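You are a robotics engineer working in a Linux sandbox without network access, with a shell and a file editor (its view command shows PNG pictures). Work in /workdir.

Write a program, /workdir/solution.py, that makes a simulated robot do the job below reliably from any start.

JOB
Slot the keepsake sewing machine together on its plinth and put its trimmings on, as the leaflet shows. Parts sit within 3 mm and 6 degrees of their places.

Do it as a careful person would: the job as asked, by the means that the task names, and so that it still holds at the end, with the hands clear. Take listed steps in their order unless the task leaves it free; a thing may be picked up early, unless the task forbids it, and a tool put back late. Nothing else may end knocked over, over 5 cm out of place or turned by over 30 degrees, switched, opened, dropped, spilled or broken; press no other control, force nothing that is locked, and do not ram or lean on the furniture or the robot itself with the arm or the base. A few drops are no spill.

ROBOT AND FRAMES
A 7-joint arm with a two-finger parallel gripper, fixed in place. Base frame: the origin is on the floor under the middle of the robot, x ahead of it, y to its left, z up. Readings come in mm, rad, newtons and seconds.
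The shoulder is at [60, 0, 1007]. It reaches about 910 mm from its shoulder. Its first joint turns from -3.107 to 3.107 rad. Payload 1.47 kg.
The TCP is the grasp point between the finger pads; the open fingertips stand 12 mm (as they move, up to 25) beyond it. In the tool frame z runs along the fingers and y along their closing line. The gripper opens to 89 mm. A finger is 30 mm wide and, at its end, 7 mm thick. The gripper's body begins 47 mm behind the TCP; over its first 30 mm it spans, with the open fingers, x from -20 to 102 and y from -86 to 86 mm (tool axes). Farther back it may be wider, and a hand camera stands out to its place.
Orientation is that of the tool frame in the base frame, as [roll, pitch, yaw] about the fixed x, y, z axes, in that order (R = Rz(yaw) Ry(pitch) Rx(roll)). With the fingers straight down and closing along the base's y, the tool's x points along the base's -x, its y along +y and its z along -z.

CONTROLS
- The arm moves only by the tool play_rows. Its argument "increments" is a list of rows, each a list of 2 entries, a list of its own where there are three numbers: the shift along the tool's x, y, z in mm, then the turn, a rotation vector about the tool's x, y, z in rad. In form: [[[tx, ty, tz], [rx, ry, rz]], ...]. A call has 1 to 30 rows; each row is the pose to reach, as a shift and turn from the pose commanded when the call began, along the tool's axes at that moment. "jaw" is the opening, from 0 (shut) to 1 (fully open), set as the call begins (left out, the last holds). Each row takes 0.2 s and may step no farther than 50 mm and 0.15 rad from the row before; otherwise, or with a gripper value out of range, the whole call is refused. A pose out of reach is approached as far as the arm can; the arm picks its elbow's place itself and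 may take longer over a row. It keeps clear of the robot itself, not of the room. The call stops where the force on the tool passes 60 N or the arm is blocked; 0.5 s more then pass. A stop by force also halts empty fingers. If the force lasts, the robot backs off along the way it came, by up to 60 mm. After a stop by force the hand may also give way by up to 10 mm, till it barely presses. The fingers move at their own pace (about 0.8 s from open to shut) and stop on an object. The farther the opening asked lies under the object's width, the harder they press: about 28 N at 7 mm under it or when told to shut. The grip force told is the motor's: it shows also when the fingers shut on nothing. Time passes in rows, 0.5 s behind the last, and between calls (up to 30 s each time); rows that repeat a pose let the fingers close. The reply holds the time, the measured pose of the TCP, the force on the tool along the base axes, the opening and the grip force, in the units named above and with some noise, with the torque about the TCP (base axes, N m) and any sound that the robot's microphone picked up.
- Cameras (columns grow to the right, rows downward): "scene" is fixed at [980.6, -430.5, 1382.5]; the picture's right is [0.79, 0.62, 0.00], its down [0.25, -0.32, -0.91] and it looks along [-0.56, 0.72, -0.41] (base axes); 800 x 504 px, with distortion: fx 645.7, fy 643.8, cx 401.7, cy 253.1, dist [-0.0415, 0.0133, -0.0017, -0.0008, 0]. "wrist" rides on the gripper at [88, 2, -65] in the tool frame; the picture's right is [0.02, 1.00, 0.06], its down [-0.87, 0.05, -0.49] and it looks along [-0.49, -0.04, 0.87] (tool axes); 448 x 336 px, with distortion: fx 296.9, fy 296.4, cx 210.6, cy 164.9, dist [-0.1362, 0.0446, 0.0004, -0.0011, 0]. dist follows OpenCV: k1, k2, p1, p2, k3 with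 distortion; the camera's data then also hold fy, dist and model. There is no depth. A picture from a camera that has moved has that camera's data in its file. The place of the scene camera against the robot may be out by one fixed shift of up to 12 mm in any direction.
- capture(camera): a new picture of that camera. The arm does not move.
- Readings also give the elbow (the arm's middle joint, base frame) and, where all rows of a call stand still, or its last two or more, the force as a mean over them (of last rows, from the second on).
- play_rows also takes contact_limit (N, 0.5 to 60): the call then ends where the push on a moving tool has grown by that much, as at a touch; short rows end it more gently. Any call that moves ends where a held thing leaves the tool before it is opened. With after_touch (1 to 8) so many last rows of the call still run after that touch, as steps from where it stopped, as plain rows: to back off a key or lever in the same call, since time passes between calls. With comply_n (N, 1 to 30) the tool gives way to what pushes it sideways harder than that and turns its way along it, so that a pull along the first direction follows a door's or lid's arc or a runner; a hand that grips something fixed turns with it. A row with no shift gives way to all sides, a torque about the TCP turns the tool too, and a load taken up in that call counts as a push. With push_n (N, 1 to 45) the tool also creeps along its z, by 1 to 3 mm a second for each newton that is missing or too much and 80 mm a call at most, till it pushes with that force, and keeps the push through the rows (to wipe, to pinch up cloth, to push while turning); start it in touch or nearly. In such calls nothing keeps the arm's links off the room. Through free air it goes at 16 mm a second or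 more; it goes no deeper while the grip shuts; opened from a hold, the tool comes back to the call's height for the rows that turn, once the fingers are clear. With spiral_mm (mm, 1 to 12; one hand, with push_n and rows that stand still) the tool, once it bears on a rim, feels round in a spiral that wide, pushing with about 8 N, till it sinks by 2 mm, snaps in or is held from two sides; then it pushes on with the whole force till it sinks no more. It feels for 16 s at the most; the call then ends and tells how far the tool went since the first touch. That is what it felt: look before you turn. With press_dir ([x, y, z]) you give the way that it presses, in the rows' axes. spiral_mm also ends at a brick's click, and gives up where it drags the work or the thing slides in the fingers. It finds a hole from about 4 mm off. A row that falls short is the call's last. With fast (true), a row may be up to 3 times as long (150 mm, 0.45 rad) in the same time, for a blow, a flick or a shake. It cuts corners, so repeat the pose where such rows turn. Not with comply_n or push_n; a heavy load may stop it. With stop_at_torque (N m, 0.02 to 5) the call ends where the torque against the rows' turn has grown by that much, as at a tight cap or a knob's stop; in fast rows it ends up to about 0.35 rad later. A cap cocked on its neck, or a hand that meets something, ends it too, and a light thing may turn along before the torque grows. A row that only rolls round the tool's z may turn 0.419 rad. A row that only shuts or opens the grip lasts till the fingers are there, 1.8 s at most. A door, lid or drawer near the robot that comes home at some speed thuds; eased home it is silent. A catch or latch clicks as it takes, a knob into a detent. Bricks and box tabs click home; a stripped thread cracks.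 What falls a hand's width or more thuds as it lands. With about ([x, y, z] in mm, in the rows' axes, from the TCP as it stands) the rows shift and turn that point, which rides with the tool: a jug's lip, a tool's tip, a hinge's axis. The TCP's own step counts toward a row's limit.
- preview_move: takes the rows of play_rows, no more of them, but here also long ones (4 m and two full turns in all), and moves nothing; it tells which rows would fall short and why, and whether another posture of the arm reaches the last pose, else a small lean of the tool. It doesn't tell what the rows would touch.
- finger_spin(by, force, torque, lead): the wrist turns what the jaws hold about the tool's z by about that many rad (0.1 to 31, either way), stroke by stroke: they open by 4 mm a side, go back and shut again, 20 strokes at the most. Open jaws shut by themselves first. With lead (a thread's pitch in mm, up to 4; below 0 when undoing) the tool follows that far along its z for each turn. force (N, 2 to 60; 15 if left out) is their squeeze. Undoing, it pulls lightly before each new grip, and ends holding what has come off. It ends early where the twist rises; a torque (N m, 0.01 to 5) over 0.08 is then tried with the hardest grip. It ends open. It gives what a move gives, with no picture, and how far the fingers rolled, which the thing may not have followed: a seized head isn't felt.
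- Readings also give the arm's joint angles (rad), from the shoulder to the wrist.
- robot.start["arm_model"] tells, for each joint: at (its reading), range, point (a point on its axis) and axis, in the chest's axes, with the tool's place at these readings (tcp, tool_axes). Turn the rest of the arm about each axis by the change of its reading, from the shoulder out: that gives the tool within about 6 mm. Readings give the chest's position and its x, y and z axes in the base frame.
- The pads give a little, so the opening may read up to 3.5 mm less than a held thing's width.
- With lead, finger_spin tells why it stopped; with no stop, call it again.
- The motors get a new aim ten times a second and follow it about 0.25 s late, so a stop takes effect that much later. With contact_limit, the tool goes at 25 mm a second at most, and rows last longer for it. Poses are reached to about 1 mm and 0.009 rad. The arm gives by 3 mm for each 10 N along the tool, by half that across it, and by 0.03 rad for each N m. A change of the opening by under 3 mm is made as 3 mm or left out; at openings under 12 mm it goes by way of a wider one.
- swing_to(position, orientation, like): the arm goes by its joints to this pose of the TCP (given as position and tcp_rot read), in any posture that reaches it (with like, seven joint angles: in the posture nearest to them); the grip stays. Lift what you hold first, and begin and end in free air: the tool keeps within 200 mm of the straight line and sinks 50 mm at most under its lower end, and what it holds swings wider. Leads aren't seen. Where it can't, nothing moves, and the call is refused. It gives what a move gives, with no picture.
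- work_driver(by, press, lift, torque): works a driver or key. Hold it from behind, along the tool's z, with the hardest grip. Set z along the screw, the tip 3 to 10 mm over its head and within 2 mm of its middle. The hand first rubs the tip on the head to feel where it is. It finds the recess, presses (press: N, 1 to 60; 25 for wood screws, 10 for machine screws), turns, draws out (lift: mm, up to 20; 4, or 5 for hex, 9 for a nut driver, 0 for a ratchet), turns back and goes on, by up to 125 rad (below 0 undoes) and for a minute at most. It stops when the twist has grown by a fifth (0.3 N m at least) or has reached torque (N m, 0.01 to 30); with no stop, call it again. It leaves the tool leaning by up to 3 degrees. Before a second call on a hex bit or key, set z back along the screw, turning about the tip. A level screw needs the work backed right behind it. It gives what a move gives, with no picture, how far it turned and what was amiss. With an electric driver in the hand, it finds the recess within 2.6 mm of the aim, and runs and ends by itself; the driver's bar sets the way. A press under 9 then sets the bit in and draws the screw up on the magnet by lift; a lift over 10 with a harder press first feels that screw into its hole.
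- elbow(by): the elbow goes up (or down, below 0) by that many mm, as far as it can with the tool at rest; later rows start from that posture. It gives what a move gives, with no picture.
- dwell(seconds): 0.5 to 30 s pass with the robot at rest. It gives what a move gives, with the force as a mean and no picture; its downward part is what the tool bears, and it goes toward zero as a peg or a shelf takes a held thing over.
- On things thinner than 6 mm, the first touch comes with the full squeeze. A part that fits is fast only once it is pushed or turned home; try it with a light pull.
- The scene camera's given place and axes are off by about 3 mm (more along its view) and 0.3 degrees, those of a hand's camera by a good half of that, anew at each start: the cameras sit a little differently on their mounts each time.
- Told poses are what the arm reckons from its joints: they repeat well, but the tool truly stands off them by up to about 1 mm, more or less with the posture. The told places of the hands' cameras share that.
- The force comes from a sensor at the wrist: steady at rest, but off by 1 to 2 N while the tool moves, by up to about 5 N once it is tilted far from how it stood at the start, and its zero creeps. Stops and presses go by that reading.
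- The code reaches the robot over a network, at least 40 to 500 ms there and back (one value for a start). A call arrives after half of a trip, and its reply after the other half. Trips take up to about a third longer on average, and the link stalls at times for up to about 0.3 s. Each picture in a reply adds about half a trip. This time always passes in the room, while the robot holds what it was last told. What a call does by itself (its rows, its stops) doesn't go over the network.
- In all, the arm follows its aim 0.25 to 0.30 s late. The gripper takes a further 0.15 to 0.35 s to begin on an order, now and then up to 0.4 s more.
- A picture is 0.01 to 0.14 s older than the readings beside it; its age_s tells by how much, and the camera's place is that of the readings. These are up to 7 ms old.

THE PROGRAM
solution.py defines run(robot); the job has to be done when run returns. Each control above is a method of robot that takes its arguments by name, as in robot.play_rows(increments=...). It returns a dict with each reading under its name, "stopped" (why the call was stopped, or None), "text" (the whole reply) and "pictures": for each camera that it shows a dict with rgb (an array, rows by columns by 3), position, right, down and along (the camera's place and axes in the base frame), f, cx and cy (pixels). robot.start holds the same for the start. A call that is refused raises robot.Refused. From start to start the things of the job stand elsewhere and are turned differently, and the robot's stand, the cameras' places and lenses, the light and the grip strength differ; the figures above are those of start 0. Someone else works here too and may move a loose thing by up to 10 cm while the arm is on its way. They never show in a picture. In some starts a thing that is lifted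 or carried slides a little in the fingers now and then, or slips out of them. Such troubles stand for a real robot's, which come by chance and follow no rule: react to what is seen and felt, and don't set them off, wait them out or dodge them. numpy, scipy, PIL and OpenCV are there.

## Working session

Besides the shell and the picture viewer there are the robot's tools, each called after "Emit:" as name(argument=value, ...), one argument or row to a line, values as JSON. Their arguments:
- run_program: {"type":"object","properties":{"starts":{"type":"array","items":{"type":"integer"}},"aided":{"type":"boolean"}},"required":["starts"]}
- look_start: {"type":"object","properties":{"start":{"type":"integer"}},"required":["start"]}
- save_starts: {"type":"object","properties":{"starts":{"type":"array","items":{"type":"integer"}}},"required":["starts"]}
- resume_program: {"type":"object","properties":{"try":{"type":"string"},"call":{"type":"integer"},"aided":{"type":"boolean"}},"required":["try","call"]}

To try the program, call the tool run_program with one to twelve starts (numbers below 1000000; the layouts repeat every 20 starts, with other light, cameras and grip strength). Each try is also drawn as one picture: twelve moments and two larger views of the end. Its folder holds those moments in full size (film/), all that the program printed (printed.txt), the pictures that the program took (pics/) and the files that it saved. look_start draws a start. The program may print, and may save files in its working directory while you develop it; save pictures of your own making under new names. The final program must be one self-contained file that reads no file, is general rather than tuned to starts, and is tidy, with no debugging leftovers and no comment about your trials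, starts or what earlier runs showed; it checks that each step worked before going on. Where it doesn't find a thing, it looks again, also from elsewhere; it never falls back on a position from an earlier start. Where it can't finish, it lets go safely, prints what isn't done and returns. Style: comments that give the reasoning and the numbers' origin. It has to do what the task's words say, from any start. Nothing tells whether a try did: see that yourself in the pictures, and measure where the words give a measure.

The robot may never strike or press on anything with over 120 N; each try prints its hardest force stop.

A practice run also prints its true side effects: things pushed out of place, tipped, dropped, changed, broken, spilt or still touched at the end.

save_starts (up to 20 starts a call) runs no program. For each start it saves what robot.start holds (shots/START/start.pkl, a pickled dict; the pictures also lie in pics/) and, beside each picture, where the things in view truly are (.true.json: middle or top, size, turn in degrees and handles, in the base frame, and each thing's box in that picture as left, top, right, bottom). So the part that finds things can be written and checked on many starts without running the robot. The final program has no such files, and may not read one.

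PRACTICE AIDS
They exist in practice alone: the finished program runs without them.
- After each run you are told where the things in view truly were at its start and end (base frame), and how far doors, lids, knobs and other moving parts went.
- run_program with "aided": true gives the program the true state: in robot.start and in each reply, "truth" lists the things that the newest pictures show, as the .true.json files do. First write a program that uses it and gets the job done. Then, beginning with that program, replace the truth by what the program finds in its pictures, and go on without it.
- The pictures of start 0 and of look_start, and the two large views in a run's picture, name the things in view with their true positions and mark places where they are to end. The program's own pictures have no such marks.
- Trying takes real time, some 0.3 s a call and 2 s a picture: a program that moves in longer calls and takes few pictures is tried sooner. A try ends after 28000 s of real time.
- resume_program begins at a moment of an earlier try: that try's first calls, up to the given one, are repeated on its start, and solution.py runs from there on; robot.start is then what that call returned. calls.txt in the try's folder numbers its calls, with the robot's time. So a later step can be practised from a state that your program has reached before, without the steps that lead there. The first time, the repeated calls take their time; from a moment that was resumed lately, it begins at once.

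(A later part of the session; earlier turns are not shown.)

View /workdir/pics/w.png

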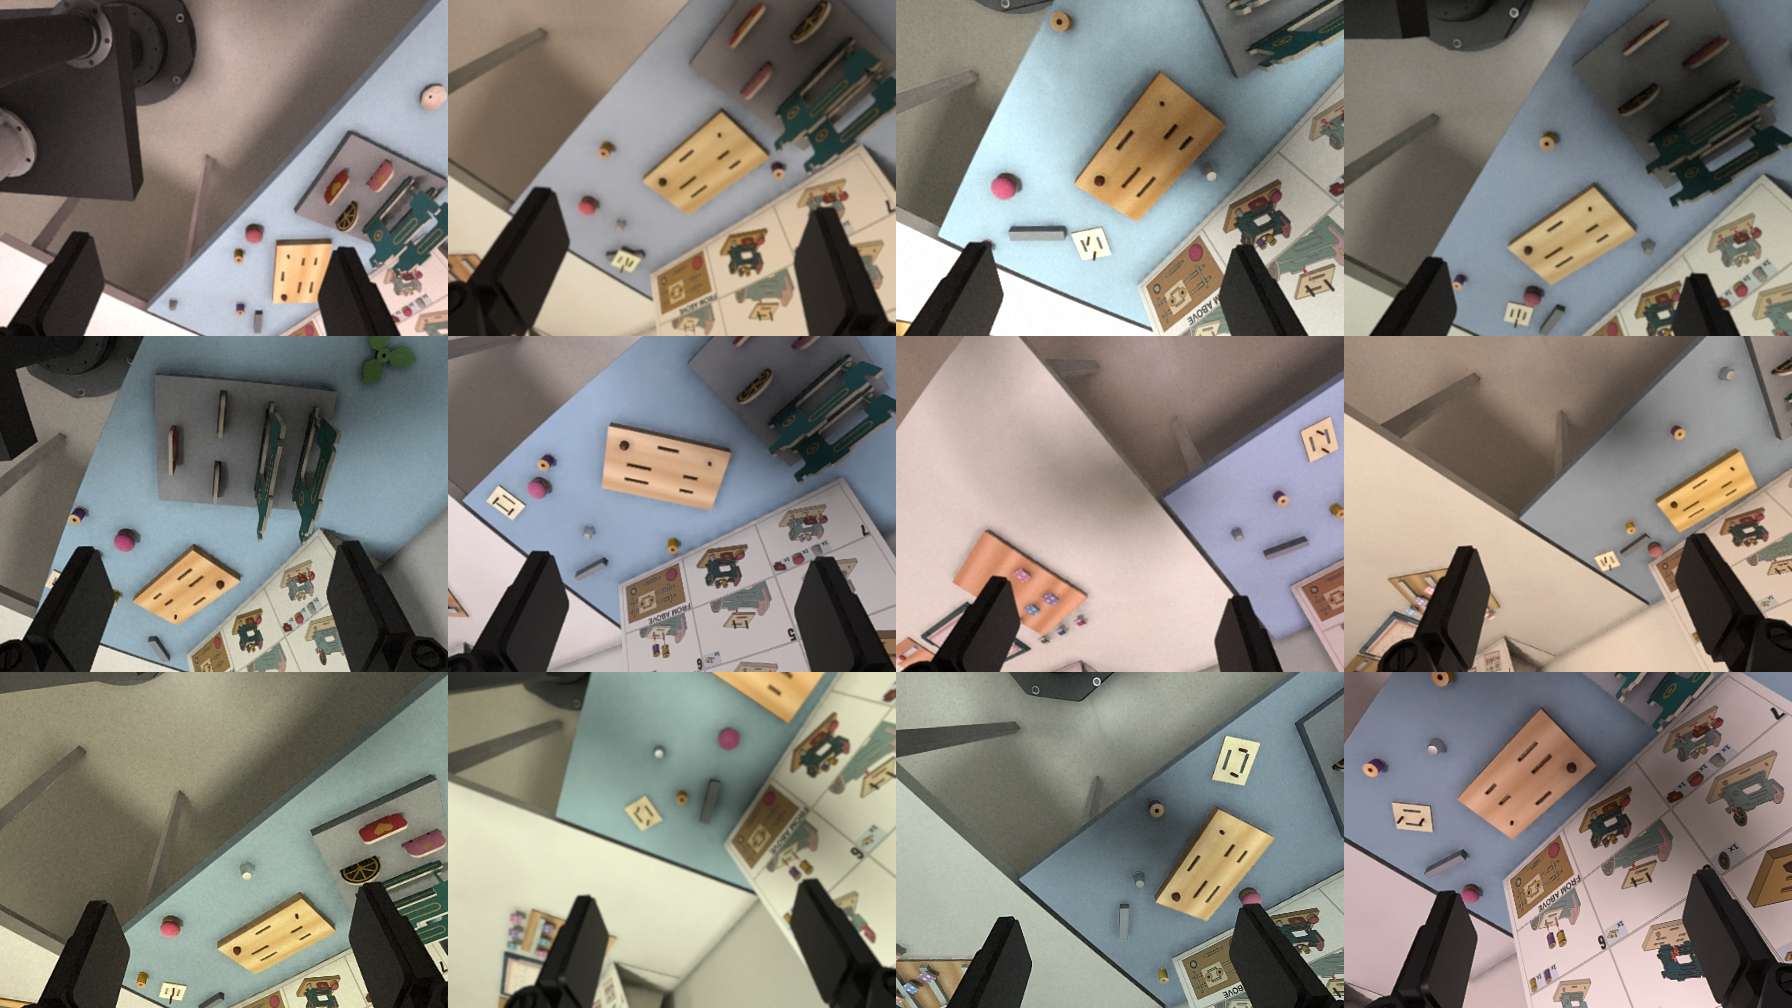

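View /workdir/runs/002_start9/pics/000_scene.png

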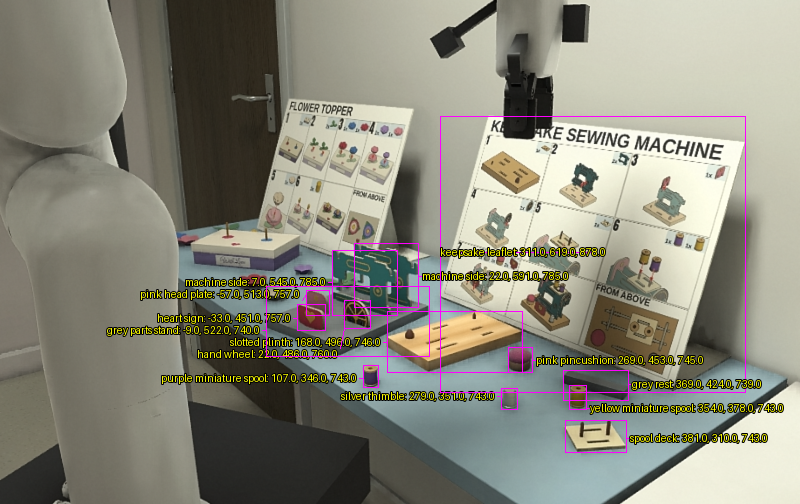

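```bash
mkdir -p /workdir/dev; cd /workdir; cat > dev/base0.py <<'EOF'
import numpy as np, pickle, cv2
from scipy.spatial.transform import Rotation as Ro
def Rz(a): return Ro.from_rotvec([0,0,a]).as_matrix()
def down(a):
    "tool down, tool x pointing to azimuth a"
    return Rz(a)@np.diag([1.,-1,-1])
class Arm:
    def __init__(s,robot):
        s.r=robot; s.last=robot.start; s.log=[]
        w=robot.start['pictures'].get('wrist') if robot.start.get('pictures') else None
        if w is None:
            s.last=robot.capture(camera='wrist'); w=s.last['pictures']['wrist']
        s.cp=s.R.T@(w['position']-s.p); s.cR=s.R.T@np.array([w['right'],w['down'],w['along']]).T
    @property
    def p(s): return np.array(s.last['position'],float)
    @property
    def R(s): return Ro.from_euler('xyz',s.last['tcp_rot']).as_matrix()
    def move(s,p,R=None,step=40,astep=0.14,**kw):
        R=s.R if R is None else R
        while True:
            d=s.R.T@(np.array(p)-s.p); w=Ro.from_matrix(s.R.T@R).as_rotvec()
            n=int(max(1,np.ceil(np.linalg.norm(d)/step),np.ceil(np.linalg.norm(w)/astep)))
            rows=[[list(d*k/n),list(w*k/n)] for k in range(1,min(n,30)+1)]
            s.last=s.r.play_rows(increments=rows,**kw)
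            if n<=30 or s.last['stopped']: break
        print('move',np.round(p,1),'err',np.round(s.p-p,2),np.round(Ro.from_matrix(s.R@R.T).as_rotvec(),4),s.last['stopped'],s.last['ft_force'],s.last['finger_gap'],s.last['joint angles'],s.last['time_s'],list(s.last.get('pictures',{})))
        return s.last
    def view(s,target,dist,az,el):
        "camera at azimuth az/elevation el seen from the target; picture's down is world up (as mounted)"
        u=np.array([np.cos(az)*np.cos(el),np.sin(az)*np.cos(el),np.sin(el)])
        along=-u; right=np.array([np.sin(az),-np.cos(az),0]); dn=np.cross(along,right)
        R=Ro.from_matrix(np.array([right,dn,along]).T@s.cR.T).as_matrix()
        return np.array(target)+dist*u-R@s.cp,R
    def shot(s,name,cam='wrist'):
        s.last=s.r.capture(camera=cam); s.log.append((name,s.last))
        return s.last['pictures'][cam]
    def save(s): pickle.dump(s.log,open('log.pkl','wb'))
def T(rep,name): return [t for t in rep['truth'] if name in t['name']]
EOF
cat dev/base0.py > solution.py; cat >> solution.py <<'EOF'
def run(robot):
    a=Arm(robot); st=robot.start
    print(st['truth'])
    L=T(st,'keepsake')[0]; P=T(st,'plinth')[0]; S=T(st,'stand')[0]
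    yaw=np.radians(L['yaw']); ex=Rz(yaw)[:,0]; ey=Rz(yaw)[:,1]
    up=np.array([0,0,1.])*np.cos(0.42)+ey*np.sin(0.42)
    c=np.array(L['centre'])
    az=yaw-np.pi/2
    p,R=a.view(c,420,az,0.6); a.move(p,R); print(a.last['text']); a.shot('leaf'); print(a.last['text'])
    for j,v in enumerate([85,-15,-115]):
        for u in ([-150,0,150] if j%2==0 else [150,0,-150]):
            p,R=a.view(c+u*ex+v*up,175 if j<2 else 200,az,0.5 if j<2 else 0.95)
            if p[2]<870 and u<0: p[2]=875
            a.move(p,R); a.shot(f'leaf{j}{u}')
    a.move([a.p[0]-40,a.p[1]-40,950])
    for d,e in [(300,90),(200,90),(200,60)]:
        p,R=a.view(P['centre'],d,az,np.radians(e)); a.move(p,R); a.shot(f'plinth{d}_{e}')
    a.save()
EOF
```

```text
(no output)
```

Emit:
run_program(
  starts=[11],
  aided=true,
)

```text
start 11: the program crashed; ended at 2 s after 2 calls; force stops 0; side effects: none; picture: runs/003_start11/film.png
truly, at the start (base frame, mm): slotted plinth middle [434.0, 332.0, 758.0], turned 130.0 degrees; machine side middle [307.0, 517.0, 797.0], turned -39.0 degrees; machine side middle [277.0, 480.0, 797.0], turned -39.0 degrees; pink head plate middle [271.0, 419.0, 769.0], turned -39.0 degrees; hand wheel middle [207.0, 471.0, 772.0], turned -39.0 degrees; heart sign middle [208.0, 405.0, 769.0], turned 141.0 degrees; spool deck middle [478.0, 164.0, 755.0], turned 77.0 degrees; yellow miniature spool middle [303.0, 264.0, 755.0], turned -22.0 degrees; purple miniature spool middle [396.0, 147.0, 755.0], turned 52.0 degrees; pink pincushion middle [631.0, 208.0, 757.0], turned 33.0 degrees; silver thimble middle [380.0, 230.0, 755.0], turned 54.0 degrees; keepsake leaflet middle [518.0, 474.0, 892.0], turned -47.0 degrees; grey parts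 stand middle [255.0, 463.0, 752.0], turned -39.0 degrees; grey rest middle [564.0, 185.0, 753.0], turned -65.0 degrees; leaf spray middle [209.0, 662.0, 751.0], turned -52.0 degrees; small cream petal ring middle [101.0, 588.0, 753.0], turned 17.0 degrees
truly, at the end (base frame, mm): slotted plinth middle [434.0, 332.0, 758.0], turned 130.0 degrees; machine side middle [307.0, 517.0, 797.0], turned -39.0 degrees; machine side middle [277.0, 480.0, 797.0], turned -39.0 degrees; pink head plate middle [271.0, 419.0, 769.0], turned -39.0 degrees; hand wheel middle [207.0, 471.0, 772.0], turned -39.0 degrees; heart sign middle [208.0, 405.0, 769.0], turned 141.0 degrees; spool deck middle [478.0, 164.0, 755.0], turned 77.0 degrees; yellow miniature spool middle [303.0, 264.0, 755.0], turned -22.0 degrees; purple miniature spool middle [396.0, 147.0, 755.0], turned 52.0 degrees; pink pincushion middle [631.0, 208.0, 757.0], turned 33.0 degrees; silver thimble middle [380.0, 230.0, 755.0], turned 54.0 degrees; keepsake leaflet middle [518.0, 474.0, 892.0], turned -47.0 degrees; grey parts stand middle [255.0, 463.0, 752.0], turned -39.0 degrees; grey rest middle [564.0, 185.0, 753.0], turned -65.0 degrees
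'size': [17.0, 17.0, 21.0], 'yaw': -22.0, 'tilt': 0, 'foot_top_z': [745.0, 766.0]}, {'name': 'purple miniature spool', 'centre': [396.0, 147.0, 755.0], 'size': [17.0, 17.0, 21.0], 'yaw': 52.0, 'tilt': 0, 'foot_top_z': [745.0, 766.0]}, {'name': 'pink pincushion', 'centre': [631.0, 208.0, 757.0], 'size': [31.0, 31.0, 25.0], 'yaw': 33.0, 'tilt': 0, 'foot_top_z': [745.0, 770.0]}, {'name': 'silver thimble', 'centre': [380.0, 230.0, 755.0], 'size': [17.0, 17.0, 20.0], 'yaw': 54.0, 'tilt': 0, 'foot_top_z': [745.0, 765.0]}, {'name': 'keepsake leaflet', 'centre': [518.0, 474.0, 892.0], 'size': [432.0, 150.0, 295.0], 'yaw': -47.0, 'tilt': 0, 'foot_top_z': [745.0, 1040.0]}, {'name': 'grey parts stand', 'centre': [255.0, 463.0, 752.0], 'size': [153.0, 191.0, 15.0], 'yaw': -39.0, 'tilt': 0, 'foot_top_z': [745.0, 760.0]}, {'name': 'grey rest', 'centre': [564.0, 185.0, 753.0], 'size': [76.0, 16.0, 12.0], 'yaw': -65.0, 'tilt': 90, 'foot_top_z': [745.0, 761.0]}, {'name': 'leaf spray', 'centre': [209.0, 662.0, 751.0], 'size': [60.0, 66.0, 11.0], 'yaw': -52.0, 'tilt': 0, 'foot_top_z': [745.0, 757.0]}, {'name': 'small cream petal ring', 'centre': [101.0, 588.0, 753.0], 'size': [33.0, 32.0, 13.0], 'yaw': 17.0, 'tilt': 0, 'foot_top_z': [745.0, 761.0]}]
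move [ 342.6  316.7 1096.1] err [ 0.05  0.07 -0.42] [ 0.0041  0.001  -0.0009] None [-0.2, 0.0, -0.1] 88.8 [0.92, -0.456, -0.03, 2.225, -0.122, 1.03, -3.016] 2.0 []
time_s: 2.0
position: [342.7, 316.8, 1095.7]
tcp_rot: [-3.073, 0.351, -2.32]
ft_force: [-0.2, 0.0, -0.1]
torque: [0.0, -0.03, -0.01]
finger_gap: 88.8
gripper_force: 0.0
joint angles: [0.92, -0.456, -0.03, 2.225, -0.122, 1.03, -3.016]
elbow: [11.7, -66.0, 1293.2]
joints allow a turn about the tool's z of: [5.061, -0.175]
chest position: [0.2, -0.1, 1007.1]
chest axes: [[1.0, 0.0, 0.0], [0.0, 1.0, 0.0001], [0.0, -0.0001, 1.0]]
taken
Traceback (most recent call last):
  File "solution.py", line 52, in run
    a.move(p,R); a.shot(f'leaf{j}{u}')
    ~~~~~~^^^^^
  File "solution.py", line 21, in move
    d=s.R.T@(np.array(p)-s.p); w=Ro.from_matrix(s.R.T@R).as_rotvec()
      ^^^
  File "solution.py", line 17, in R
    def R(s): return Ro.from_euler('xyz',s.last['tcp_rot']).as_matrix()
                                         ~~~~~~^^^^^^^^^^^
KeyError: 'tcp_rot'
```

```bash
cd /workdir; python - <<'EOF'
for f in ['dev/base0.py','solution.py']:
    s=open(f).read()
    s=s.replace("""s.last=s.r.capture(camera=cam); s.log.append((name,s.last))
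        return s.last['pictures'][cam]""","""c=s.r.capture(camera=cam); s.log.append((name,{**s.last,**c})); s.cap=c
        return c['pictures'][cam]""").replace("s.last=robot.capture(camera='wrist'); w=s.last['pictures']['wrist']","w=robot.capture(camera='wrist')['pictures']['wrist']").replace("    print(st['truth'])\n","")
    open(f,'w').write(s)
EOF
```

```text
(no output)
```

Emit:
run_program(
  starts=[11],
  aided=true,
)

```text
start 11: the program ran to its end; ended at 31 s after 27 calls; force stops 0; side effects: none; picture: runs/004_start11/film.png
truly, at the start (base frame, mm): slotted plinth middle [434.0, 332.0, 758.0], turned 130.0 degrees; machine side middle [307.0, 517.0, 797.0], turned -39.0 degrees; machine side middle [277.0, 480.0, 797.0], turned -39.0 degrees; pink head plate middle [271.0, 419.0, 769.0], turned -39.0 degrees; hand wheel middle [207.0, 471.0, 772.0], turned -39.0 degrees; heart sign middle [208.0, 405.0, 769.0], turned 141.0 degrees; spool deck middle [478.0, 164.0, 755.0], turned 77.0 degrees; yellow miniature spool middle [303.0, 264.0, 755.0], turned -22.0 degrees; purple miniature spool middle [396.0, 147.0, 755.0], turned 52.0 degrees; pink pincushion middle [631.0, 208.0, 757.0], turned 33.0 degrees; silver thimble middle [380.0, 230.0, 755.0], turned 54.0 degrees; keepsake leaflet middle [518.0, 474.0, 892.0], turned -47.0 degrees; grey parts stand middle [255.0, 463.0, 752.0], turned -39.0 degrees; grey rest middle [564.0, 185.0, 753.0], turned -65.0 degrees; leaf spray middle [209.0, 662.0, 751.0], turned -52.0 degrees; small cream petal ring middle [101.0, 588.0, 753.0], turned 17.0 degrees
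truly, at the end (base frame, mm): slotted plinth middle [434.0, 332.0, 758.0], turned 130.0 degrees; machine side middle [307.0, 517.0, 797.0], turned -39.0 degrees; machine side middle [277.0, 480.0, 797.0], turned -39.0 degrees; pink head plate middle [271.0, 419.0, 769.0], turned -39.0 degrees; hand wheel middle [207.0, 471.0, 772.0], turned -39.0 degrees; heart sign middle [208.0, 405.0, 769.0], turned 141.0 degrees; spool deck middle [478.0, 164.0, 755.0], turned 77.0 degrees; yellow miniature spool middle [303.0, 264.0, 755.0], turned -22.0 degrees; purple miniature spool middle [396.0, 147.0, 755.0], turned 52.0 degrees; pink pincushion middle [631.0, 208.0, 757.0], turned 33.0 degrees; silver thimble middle [380.0, 230.0, 755.0], turned 54.0 degrees; keepsake leaflet middle [518.0, 474.0, 892.0], turned -47.0 degrees; grey rest middle [564.0, 185.0, 753.0], turned -65.0 degrees; grey parts stand middle [255.0, 463.0, 752.0], turned -39.0 degrees; leaf spray middle [209.0, 662.0, 751.0], turned -52.0 degrees; small cream petal ring middle [101.0, 588.0, 753.0], turned 17.0 degrees
 1095.7]
tcp_rot: [-3.073, 0.351, -2.32]
ft_force: [-0.2, 0.0, -0.1]
torque: [0.0, -0.03, -0.01]
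finger_gap: 88.8
gripper_force: 0.0
joint angles: [0.92, -0.456, -0.03, 2.225, -0.122, 1.03, -3.016]
elbow: [11.7, -66.0, 1293.2]
joints allow a turn about the tool's z of: [5.061, -0.175]
chest position: [0.2, -0.1, 1007.1]
chest axes: [[1.0, 0.0, 0.0], [0.0, 1.0, 0.0001], [0.0, -0.0001, 1.0]]
move [ 408.9  583.6 1031.7] err [ 0.1  -0.91 -0.65] [-0.0079  0.0009  0.0004] None [-0.3, -0.2, -0.3] 88.8 [0.995, 0.401, 0.11, 1.48, -0.309, 0.874, -2.712] 5.2 []
move [ 511.2  473.9 1031.7] err [-0.4   0.69  0.25] [ 0.0025 -0.0026 -0.0014] None [-0.2, 0.1, -0.1] 88.8 [0.738, 0.283, 0.106, 1.663, -0.166, 0.752, -3.018] 7.7 []
move [ 613.5  364.2 1031.7] err [-0.2   1.89 -0.45] [ 0.0025 -0.0026 -0.0014] None [-0.2, -0.1, 0.0] 88.8 [-0.216, 0.487, 0.983, 1.607, -0.536, 0.827, -3.051] 10.1 []
move [583.7 336.4 940.4] err [ 0.52 -1.7  -0.14] [0.0015 0.0008 0.0064] None [-0.2, -0.1, 0.1] 88.8 [-0.365, 0.469, 1.012, 1.927, -0.642, 0.565, -2.971] 12.2 []
move [481.4 446.1 940.4] err [ 1.72 -1.1   0.06] [ 0.0001  0.0021 -0.0056] None [0.6, -0.7, -0.1] 88.8 [-0.052, 0.408, 0.958, 1.943, -0.738, 0.607, -2.611] 13.8 []
move [379.1 555.8 940.4] err [-0.78 -0.1  -0.14] [-0.0033 -0.0045  0.003 ] None [0.0, 0.1, -0.2] 88.8 [0.346, 0.501, 0.881, 1.78, -0.881, 0.773, -2.297] 16.1 []
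move [361.3 539.2 880.5] err [-1.87  1.2  -0.34] [0.0027 0.0051 0.0042] None [-0.5, 0.0, -0.2] 88.8 [0.469, 0.782, 0.876, 1.442, -0.653, 1.234, -2.531] 17.7 []
move [463.6 429.5 880.5] err [-0.37 -0.4   0.76] [ 0.0028  0.0023 -0.0008] None [-0.5, 0.2, -0.1] 88.8 [0.138, 0.674, 0.899, 1.618, -0.613, 1.148, -2.763] 19.3 []
move [565.9 319.8 880.5] err [-0.97  0.1   0.56] [-0.0035 -0.0014 -0.0048] None [0.1, 0.0, 0.2] 88.8 [-0.077, 0.681, 0.862, 1.588, -0.611, 1.141, -3.018] 21.9 []
move [524.9 279.9 950. ] err [ 1.2 -0.2 -0.3] [ 0.0007  0.0007 -0.    ] None [0.0, 0.2, 0.0] 88.8 [-0.37, 0.478, 1.114, 1.756, -0.511, 1.204, -3.065] 24.1 []
move [456.8 359.6 947.6] err [ 0.46 -0.85 -0.13] [ 0.0013 -0.0039 -0.0051] None [0.1, -0.1, 0.1] 88.8 [0.506, 1.056, 0.796, 0.63, -0.592, 2.22, -3.002] 26.5 []
move [456.8 359.6 847.6] err [-0.54 -0.75  0.77] [-0.0056 -0.0011  0.0058] None [0.2, 0.0, 0.2] 88.8 [0.391, 1.084, 0.801, 0.944, -0.592, 1.957, -2.941] 28.0 []
move [420.6 325.7 853.4] err [-0.09  0.85 -0.17] [0.0036 0.0047 0.0013] None [-0.2, -0.1, 0.1] 88.8 [-0.262, 0.553, 1.136, 2.004, -0.609, 1.084, -2.784] 30.4 []
```

```bash
cd /workdir; ls runs/004_start11 runs/004_start11/pics; cat runs/004_start11/calls.txt | head; cat > dev/mont.py <<'EOF'
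import sys,pickle,cv2,numpy as np
def mont(ims,cols,out,sc=1,names=None):
    ims=[cv2.resize(i,None,fx=sc,fy=sc,interpolation=cv2.INTER_CUBIC) if sc!=1 else i.copy() for i in ims]
    h=max(i.shape[0] for i in ims);w=max(i.shape[1] for i in ims)
    rows=(len(ims)+cols-1)//cols
    M=np.zeros((rows*h,cols*w,3),np.uint8)
    for k,i in enumerate(ims):
        i=np.ascontiguousarray(i)
        if names: cv2.putText(i,str(names[k]),(3,14),0,0.5,(255,255,0),1)
        M[k//cols*h:k//cols*h+i.shape[0],k%cols*w:k%cols*w+i.shape[1]]=i
    cv2.imwrite(out,M[:,:,::-1])
if __name__=='__main__':
    log=pickle.load(open(sys.argv[1]+'/log.pkl','rb'))
    idx=eval(sys.argv[2]); 
    mont([list(log[i][1]['pictures'].values())[0]['rgb'] for i in idx],int(sys.argv[3]),'/workdir/pics/m.png',float(sys.argv[4]),[f'{i} {log[i][0]}' for i in idx])
EOF
python dev/mont.py runs/004_start11 "[1,2,3,6,5,4]" 2 2; cp pics/m.png pics/m1.png;python dev/mont.py runs/004_start11 "[7,8,9,0,11,12]" 2 2
```

```text
runs/004_start11:
calls.txt
film
film.png
log.pkl
pics
printed.txt
solution.py

runs/004_start11/pics:
000_scene.json
000_scene.png
000_wrist.json
000_wrist.png
002_wrist.json
002_wrist.png
005_wrist.json
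005_wrist.png
007_wrist.json
007_wrist.png
009_wrist.json
009_wrist.png
012_wrist.json
012_wrist.png
014_wrist.json
014_wrist.png
017_wrist.json
017_wrist.png
019_wrist.json
019_wrist.png
021_wrist.json
021_wrist.png
024_wrist.json
024_wrist.png
027_wrist.json
027_wrist.png
030_wrist.json
030_wrist.png
032_wrist.json
032_wrist.png
1 2.0 s play_rows
2 2.1 s capture
3 5.2 s play_rows
4 5.2 s capture
5 7.7 s play_rows
6 7.8 s capture
7 10.1 s play_rows
8 10.2 s capture
9 12.2 s play_rows
10 12.3 s capture
```

View /workdir/pics/m1.png

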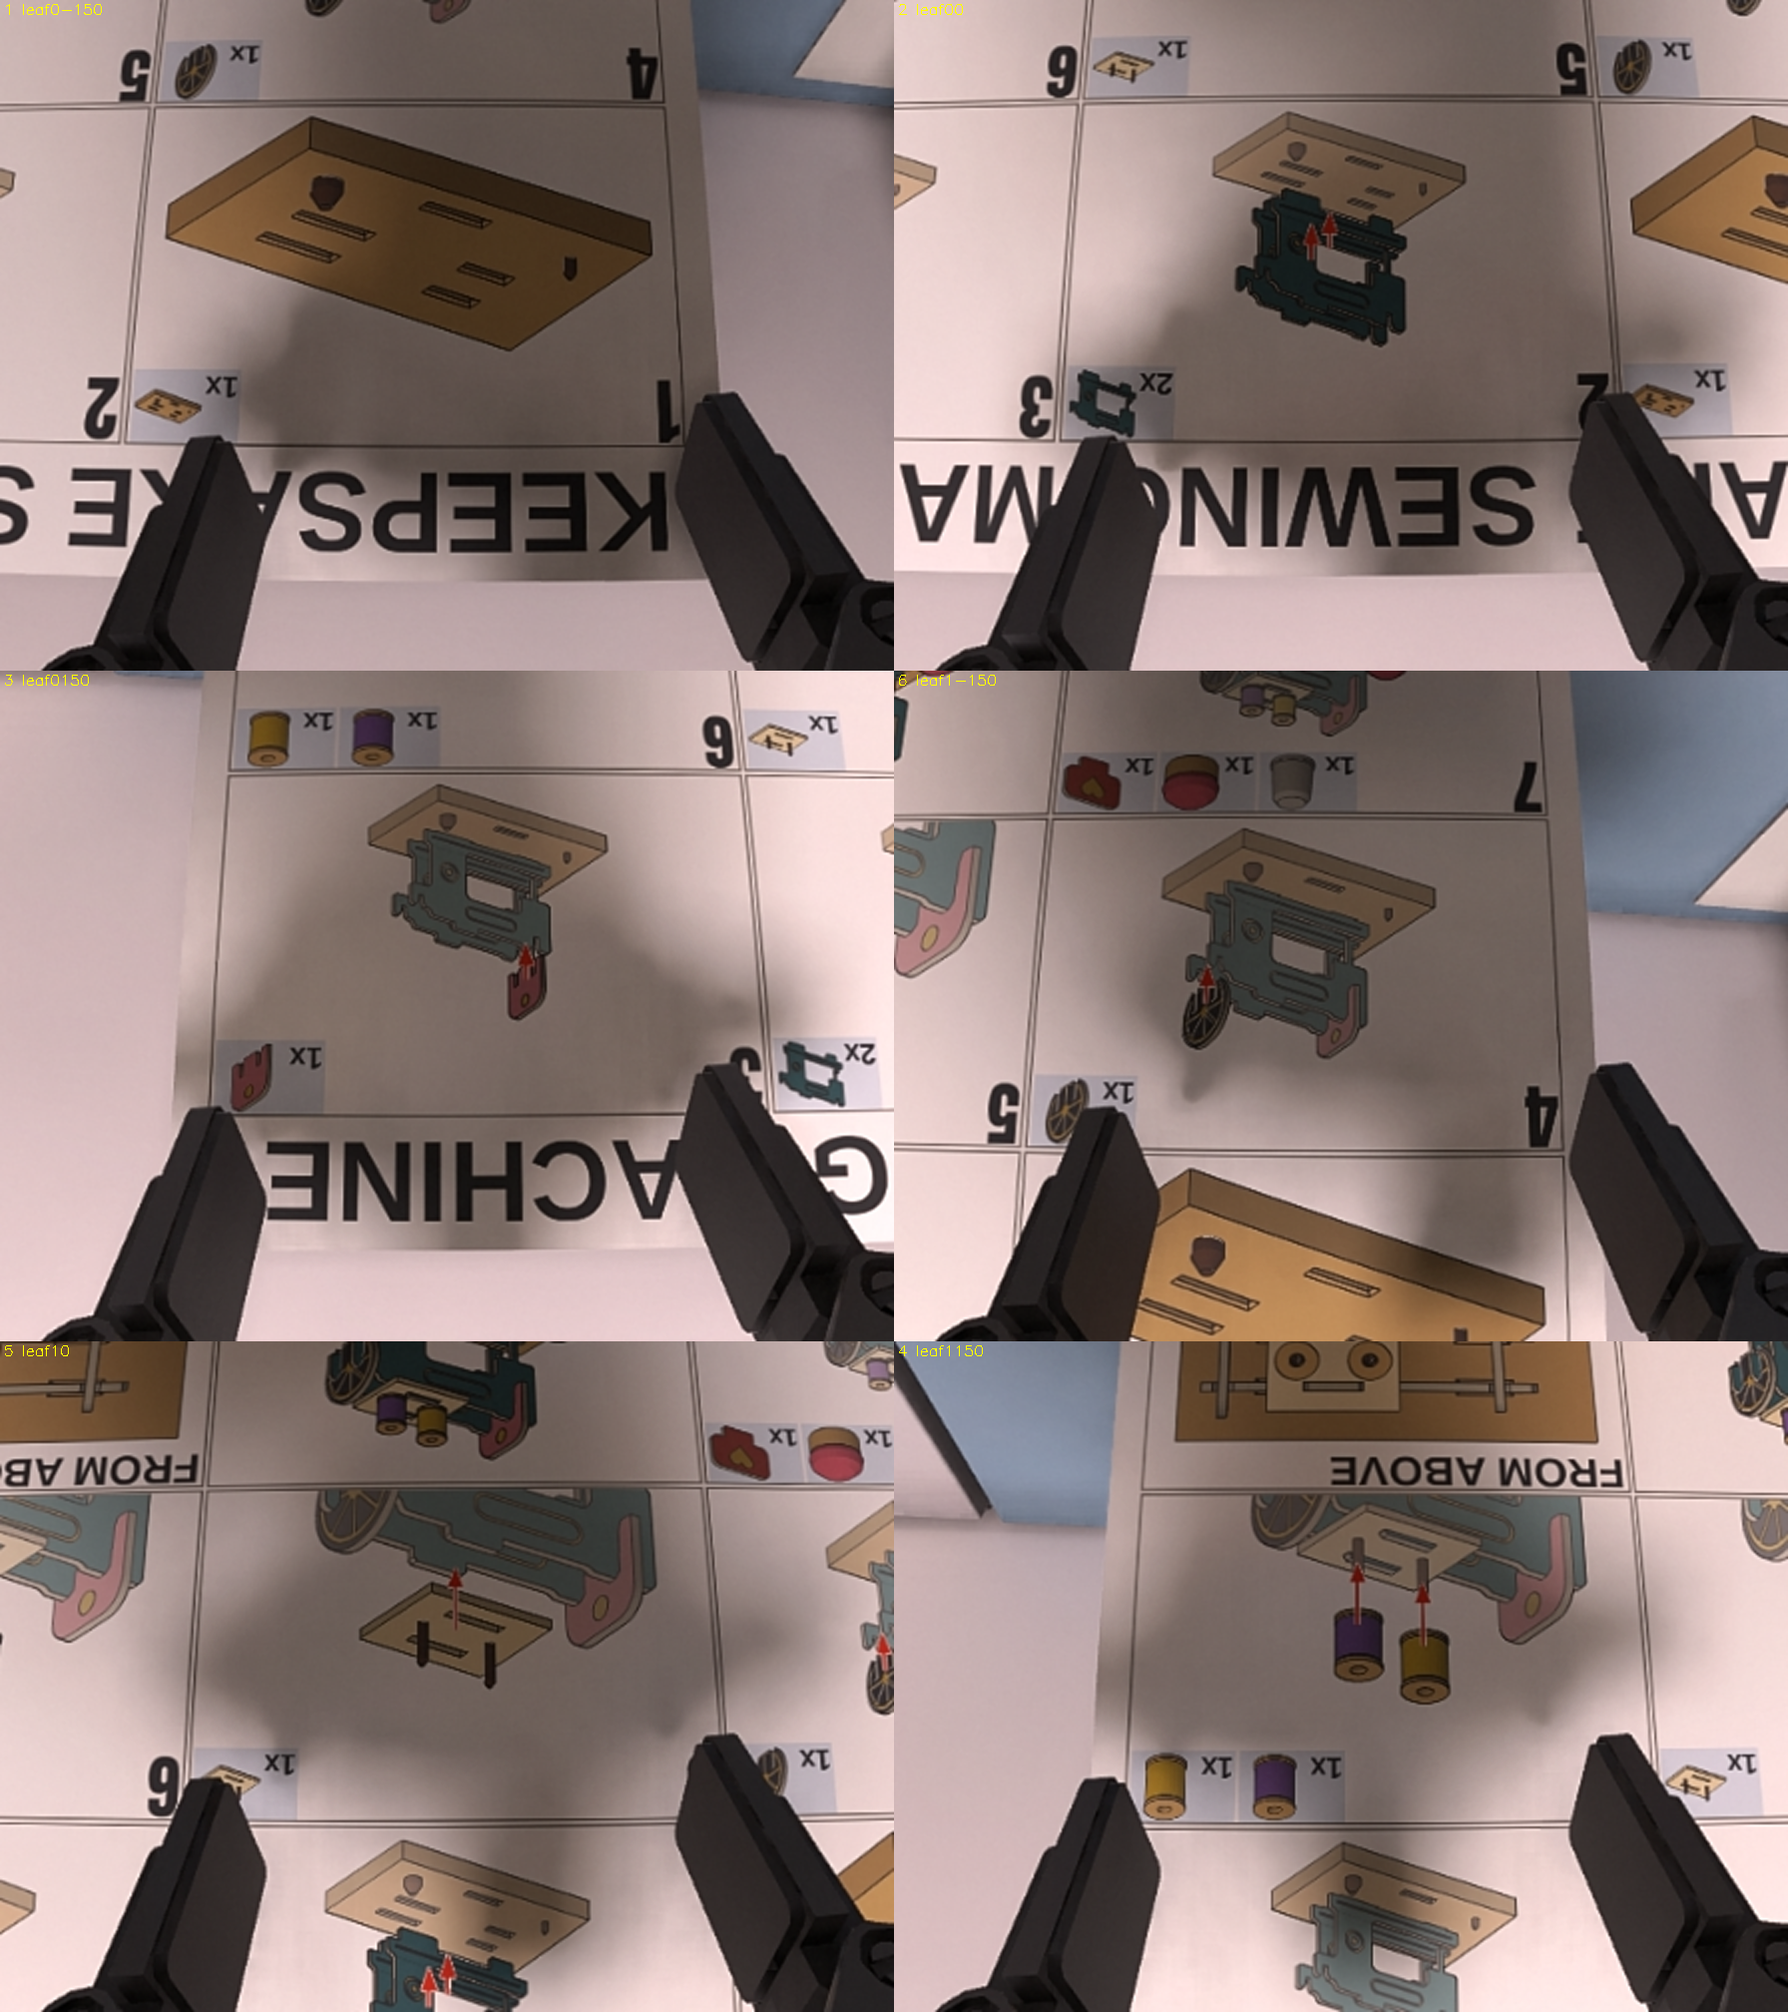

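View /workdir/pics/m.png

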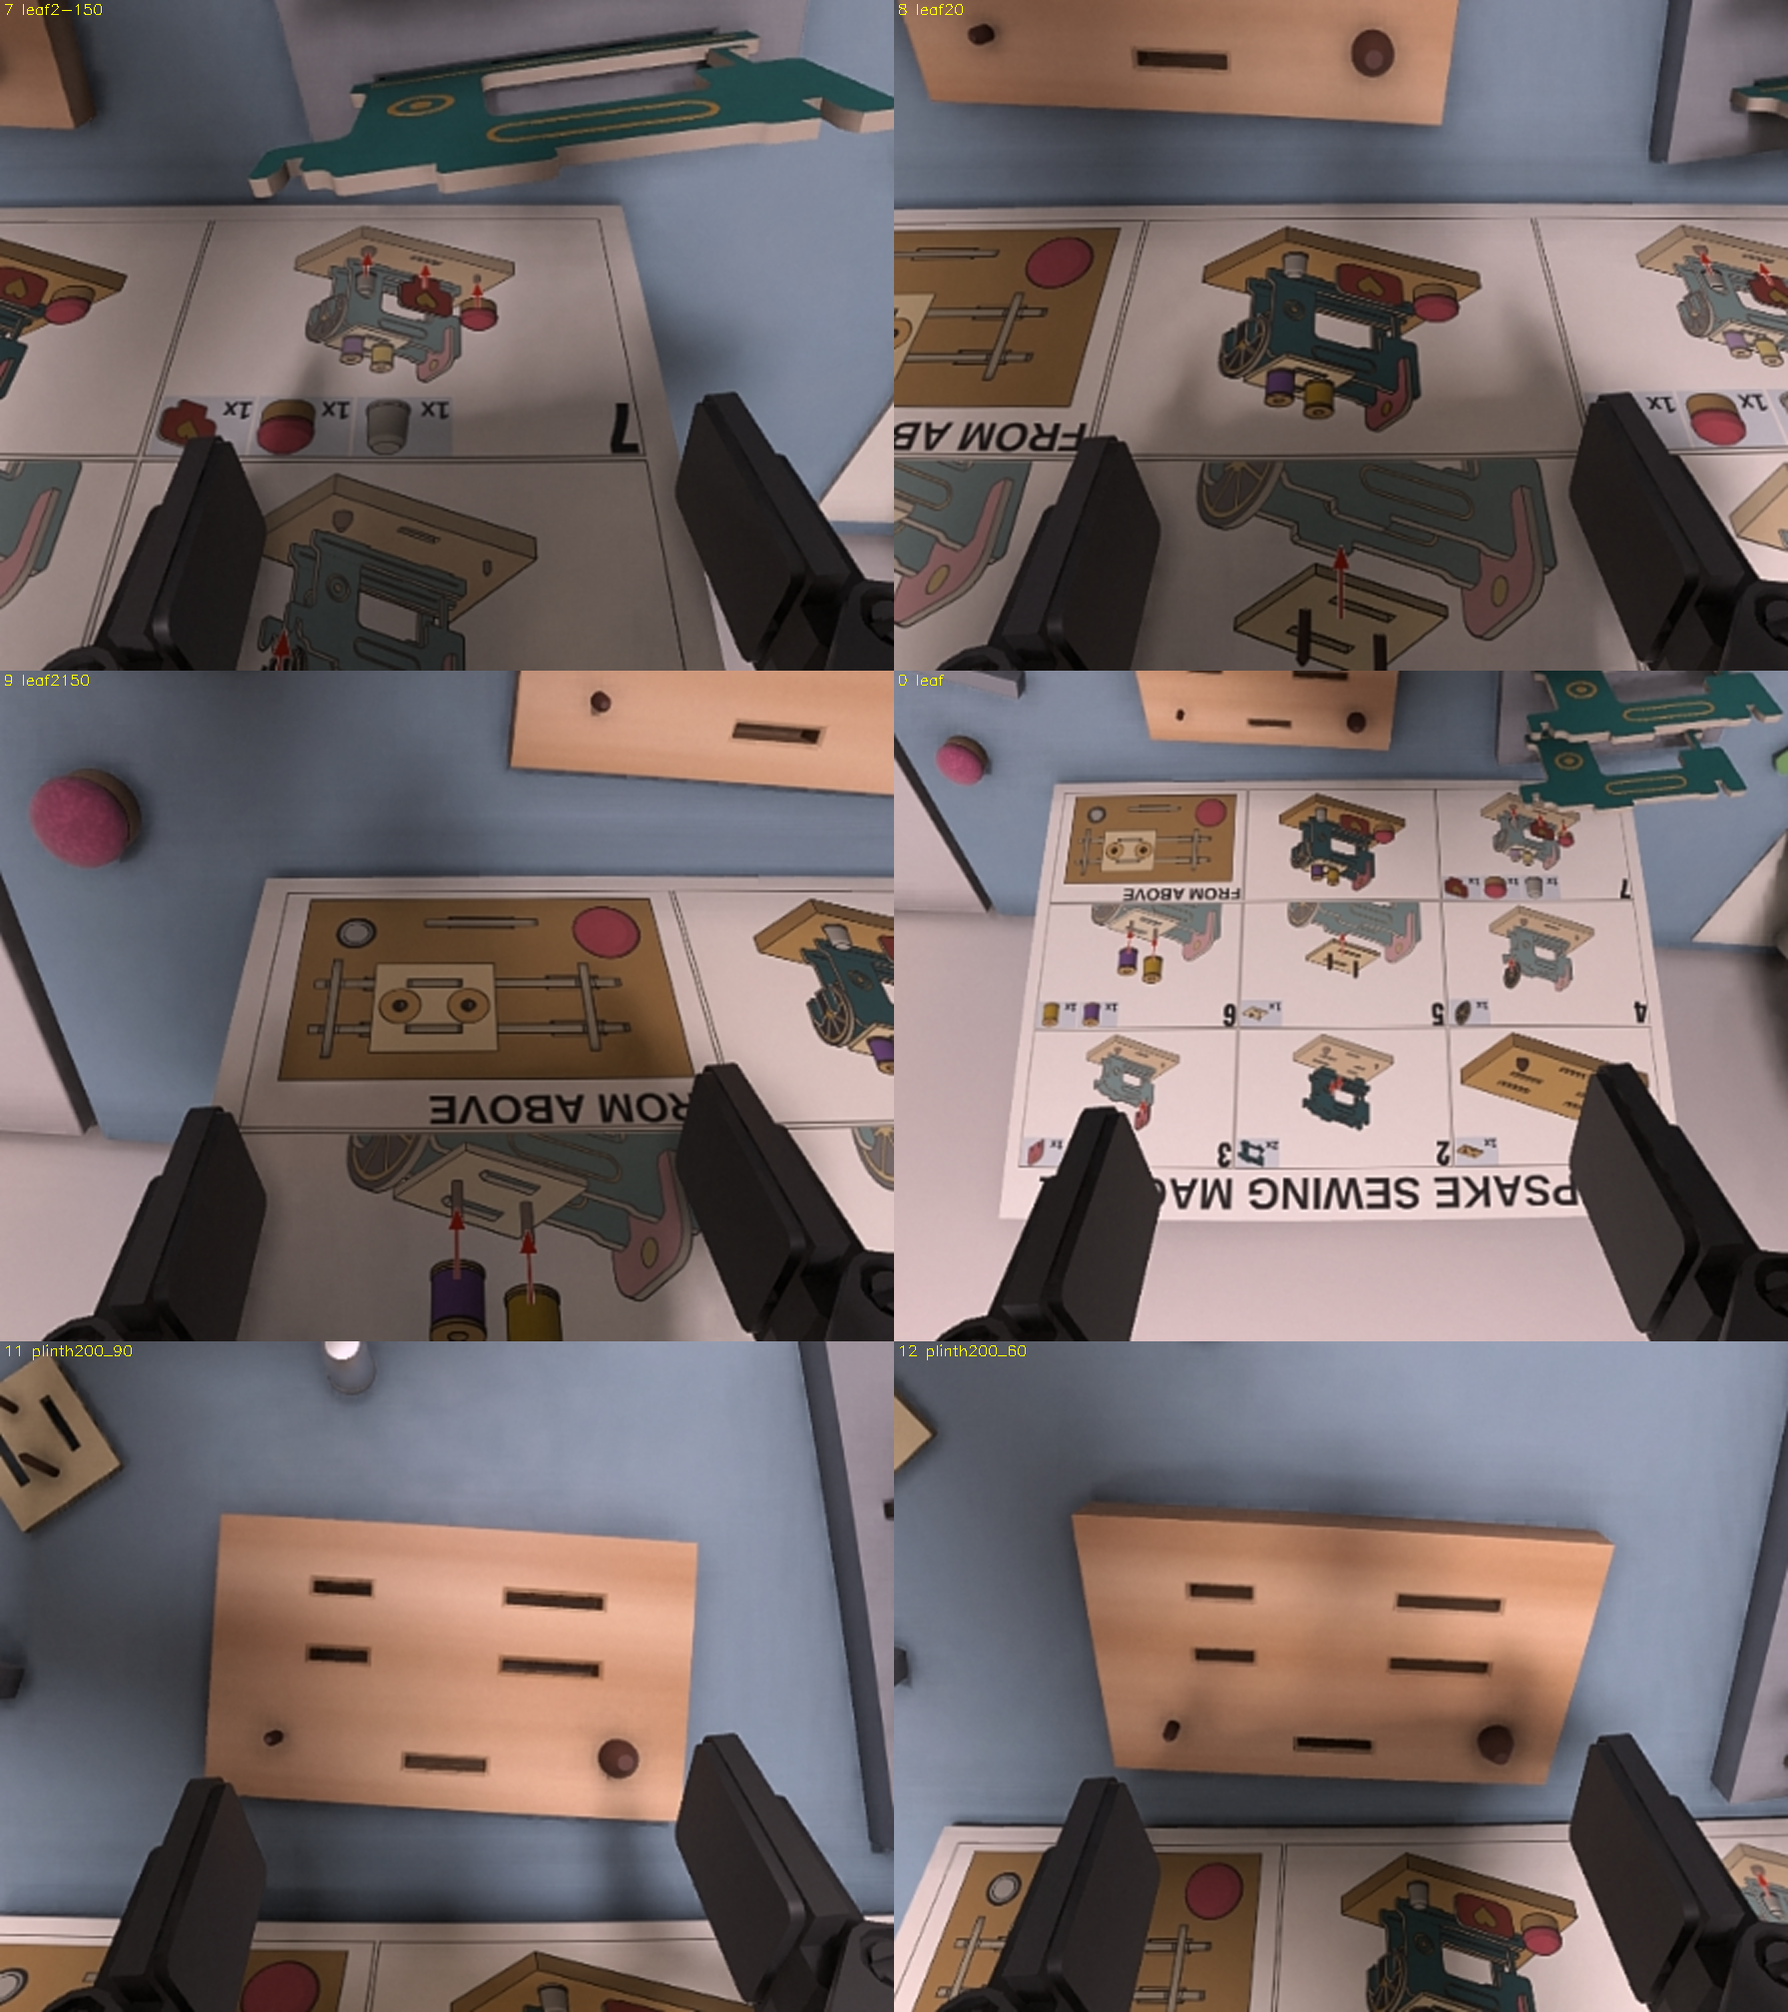

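```bash
cd /workdir
cat dev/base0.py > solution.py; cat >> solution.py <<'EOF'
def yawto(a,p,az):
    "turn the way that keeps q7 inside its range"
    q=a.last['joint angles']; b=np.arctan2(p[1],p[0]-60); b0=np.arctan2(a.p[1],a.p[0]-60)
    az0=np.arctan2(a.R[1,0],a.R[0,0]); az0+=2*np.pi*np.round((b0-q[6]-az0)/2/np.pi)
    az=b+(az-b+np.pi)%(2*np.pi)-np.pi
    if abs(az-az0)>2.5: a.move((a.p+p)/2,down((az+az0)/2))
    a.move(p,down(az))
def jaw(a,mm,n=1):
    a.last=a.r.play_rows(increments=[[[0,0,0],[0,0,0]]]*n,jaw=mm/89); print('jaw',mm,a.last['finger_gap'],a.last['gripper_force'],a.last['ft_force'],a.last['time_s'])
def run(robot):
    a=Arm(robot); st=robot.start
    sc=st['pictures']['scene']
    if sc['position'][0]>-350:
        azc=np.arctan2(sc['along'][1],sc['along'][0])
        for name,k in [('machine side',1),('head plate',0),('hand wheel',0),('heart sign',0)]:
            t=T(st,name)[k]; c=np.array(t['centre']); top=t['foot_top_z'][1]; az=np.radians(-34)
            z=top+25-(20 if k else 10)
            yawto(a,np.array([c[0],c[1],950]),az); jaw(a,18)
            a.move([c[0],c[1],top+35],down(az)); a.shot('pre'+name); a.move([c[0],c[1],z],down(az),step=8); jaw(a,0); a.shot('grip'+name)
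            a.move([c[0],c[1],z+20],down(az),step=4); a.move([c[0],c[1],980],down(az)); a.shot('held'+name)
            q=sc['position']+sc['along']*(210 if k else 170)+[0,0,z-c[2]]
            yawto(a,q,azc+np.pi/2); a.shot('show'+name,'scene')
            yawto(a,q,azc+np.pi/2-0.6); a.shot('show2'+name,'scene')
            yawto(a,np.array([c[0],c[1],980]),az); a.move([c[0],c[1],z+20],down(az));a.move([c[0],c[1],z+15],down(az)); a.move([c[0],c[1],z],down(az),step=3,contact_limit=5); print(a.last['text']);jaw(a,18); a.move([c[0],c[1],950])
        q=sc['position']+sc['along']*380+[0,0,-60]
        for g in [4,30,60]:
            jaw(a,g); yawto(a,q,azc); a.shot('g%d'%g,'scene'); a.shot('g%d'%g)
        jaw(a,18)
        for d in [np.pi/4,np.pi/2,np.pi*3/4,np.pi]:
            yawto(a,q,azc+d); a.shot('gs','scene')
    else:
        for name in ['spool deck','purple mini','thimble','yellow mini','pincushion','plinth']:
            c=np.array(T(st,name)[0]['centre'])
            for az in ([-2.2,-0.8,0.7,2.4] if name!='pincushion' else [-2.2,-1.2]):
                R=down(az); d=190 if name=='plinth' else 140
                p=c-R@a.cR[:,2]*d-R@a.cp
                yawto(a,p,az); a.shot(name)
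            a.move(a.p+[0,0,60])
            if name!='plinth':
                yawto(a,a.p,-2.2)
                p,R=a.view(c,135,-2.2,0.55); a.move(p+[0,0,60],R); a.move(p,R); a.shot(name+'low'); a.move(p+[0,0,80],down(-2.2))
    a.save()
EOF
```

```text
(no output)
```

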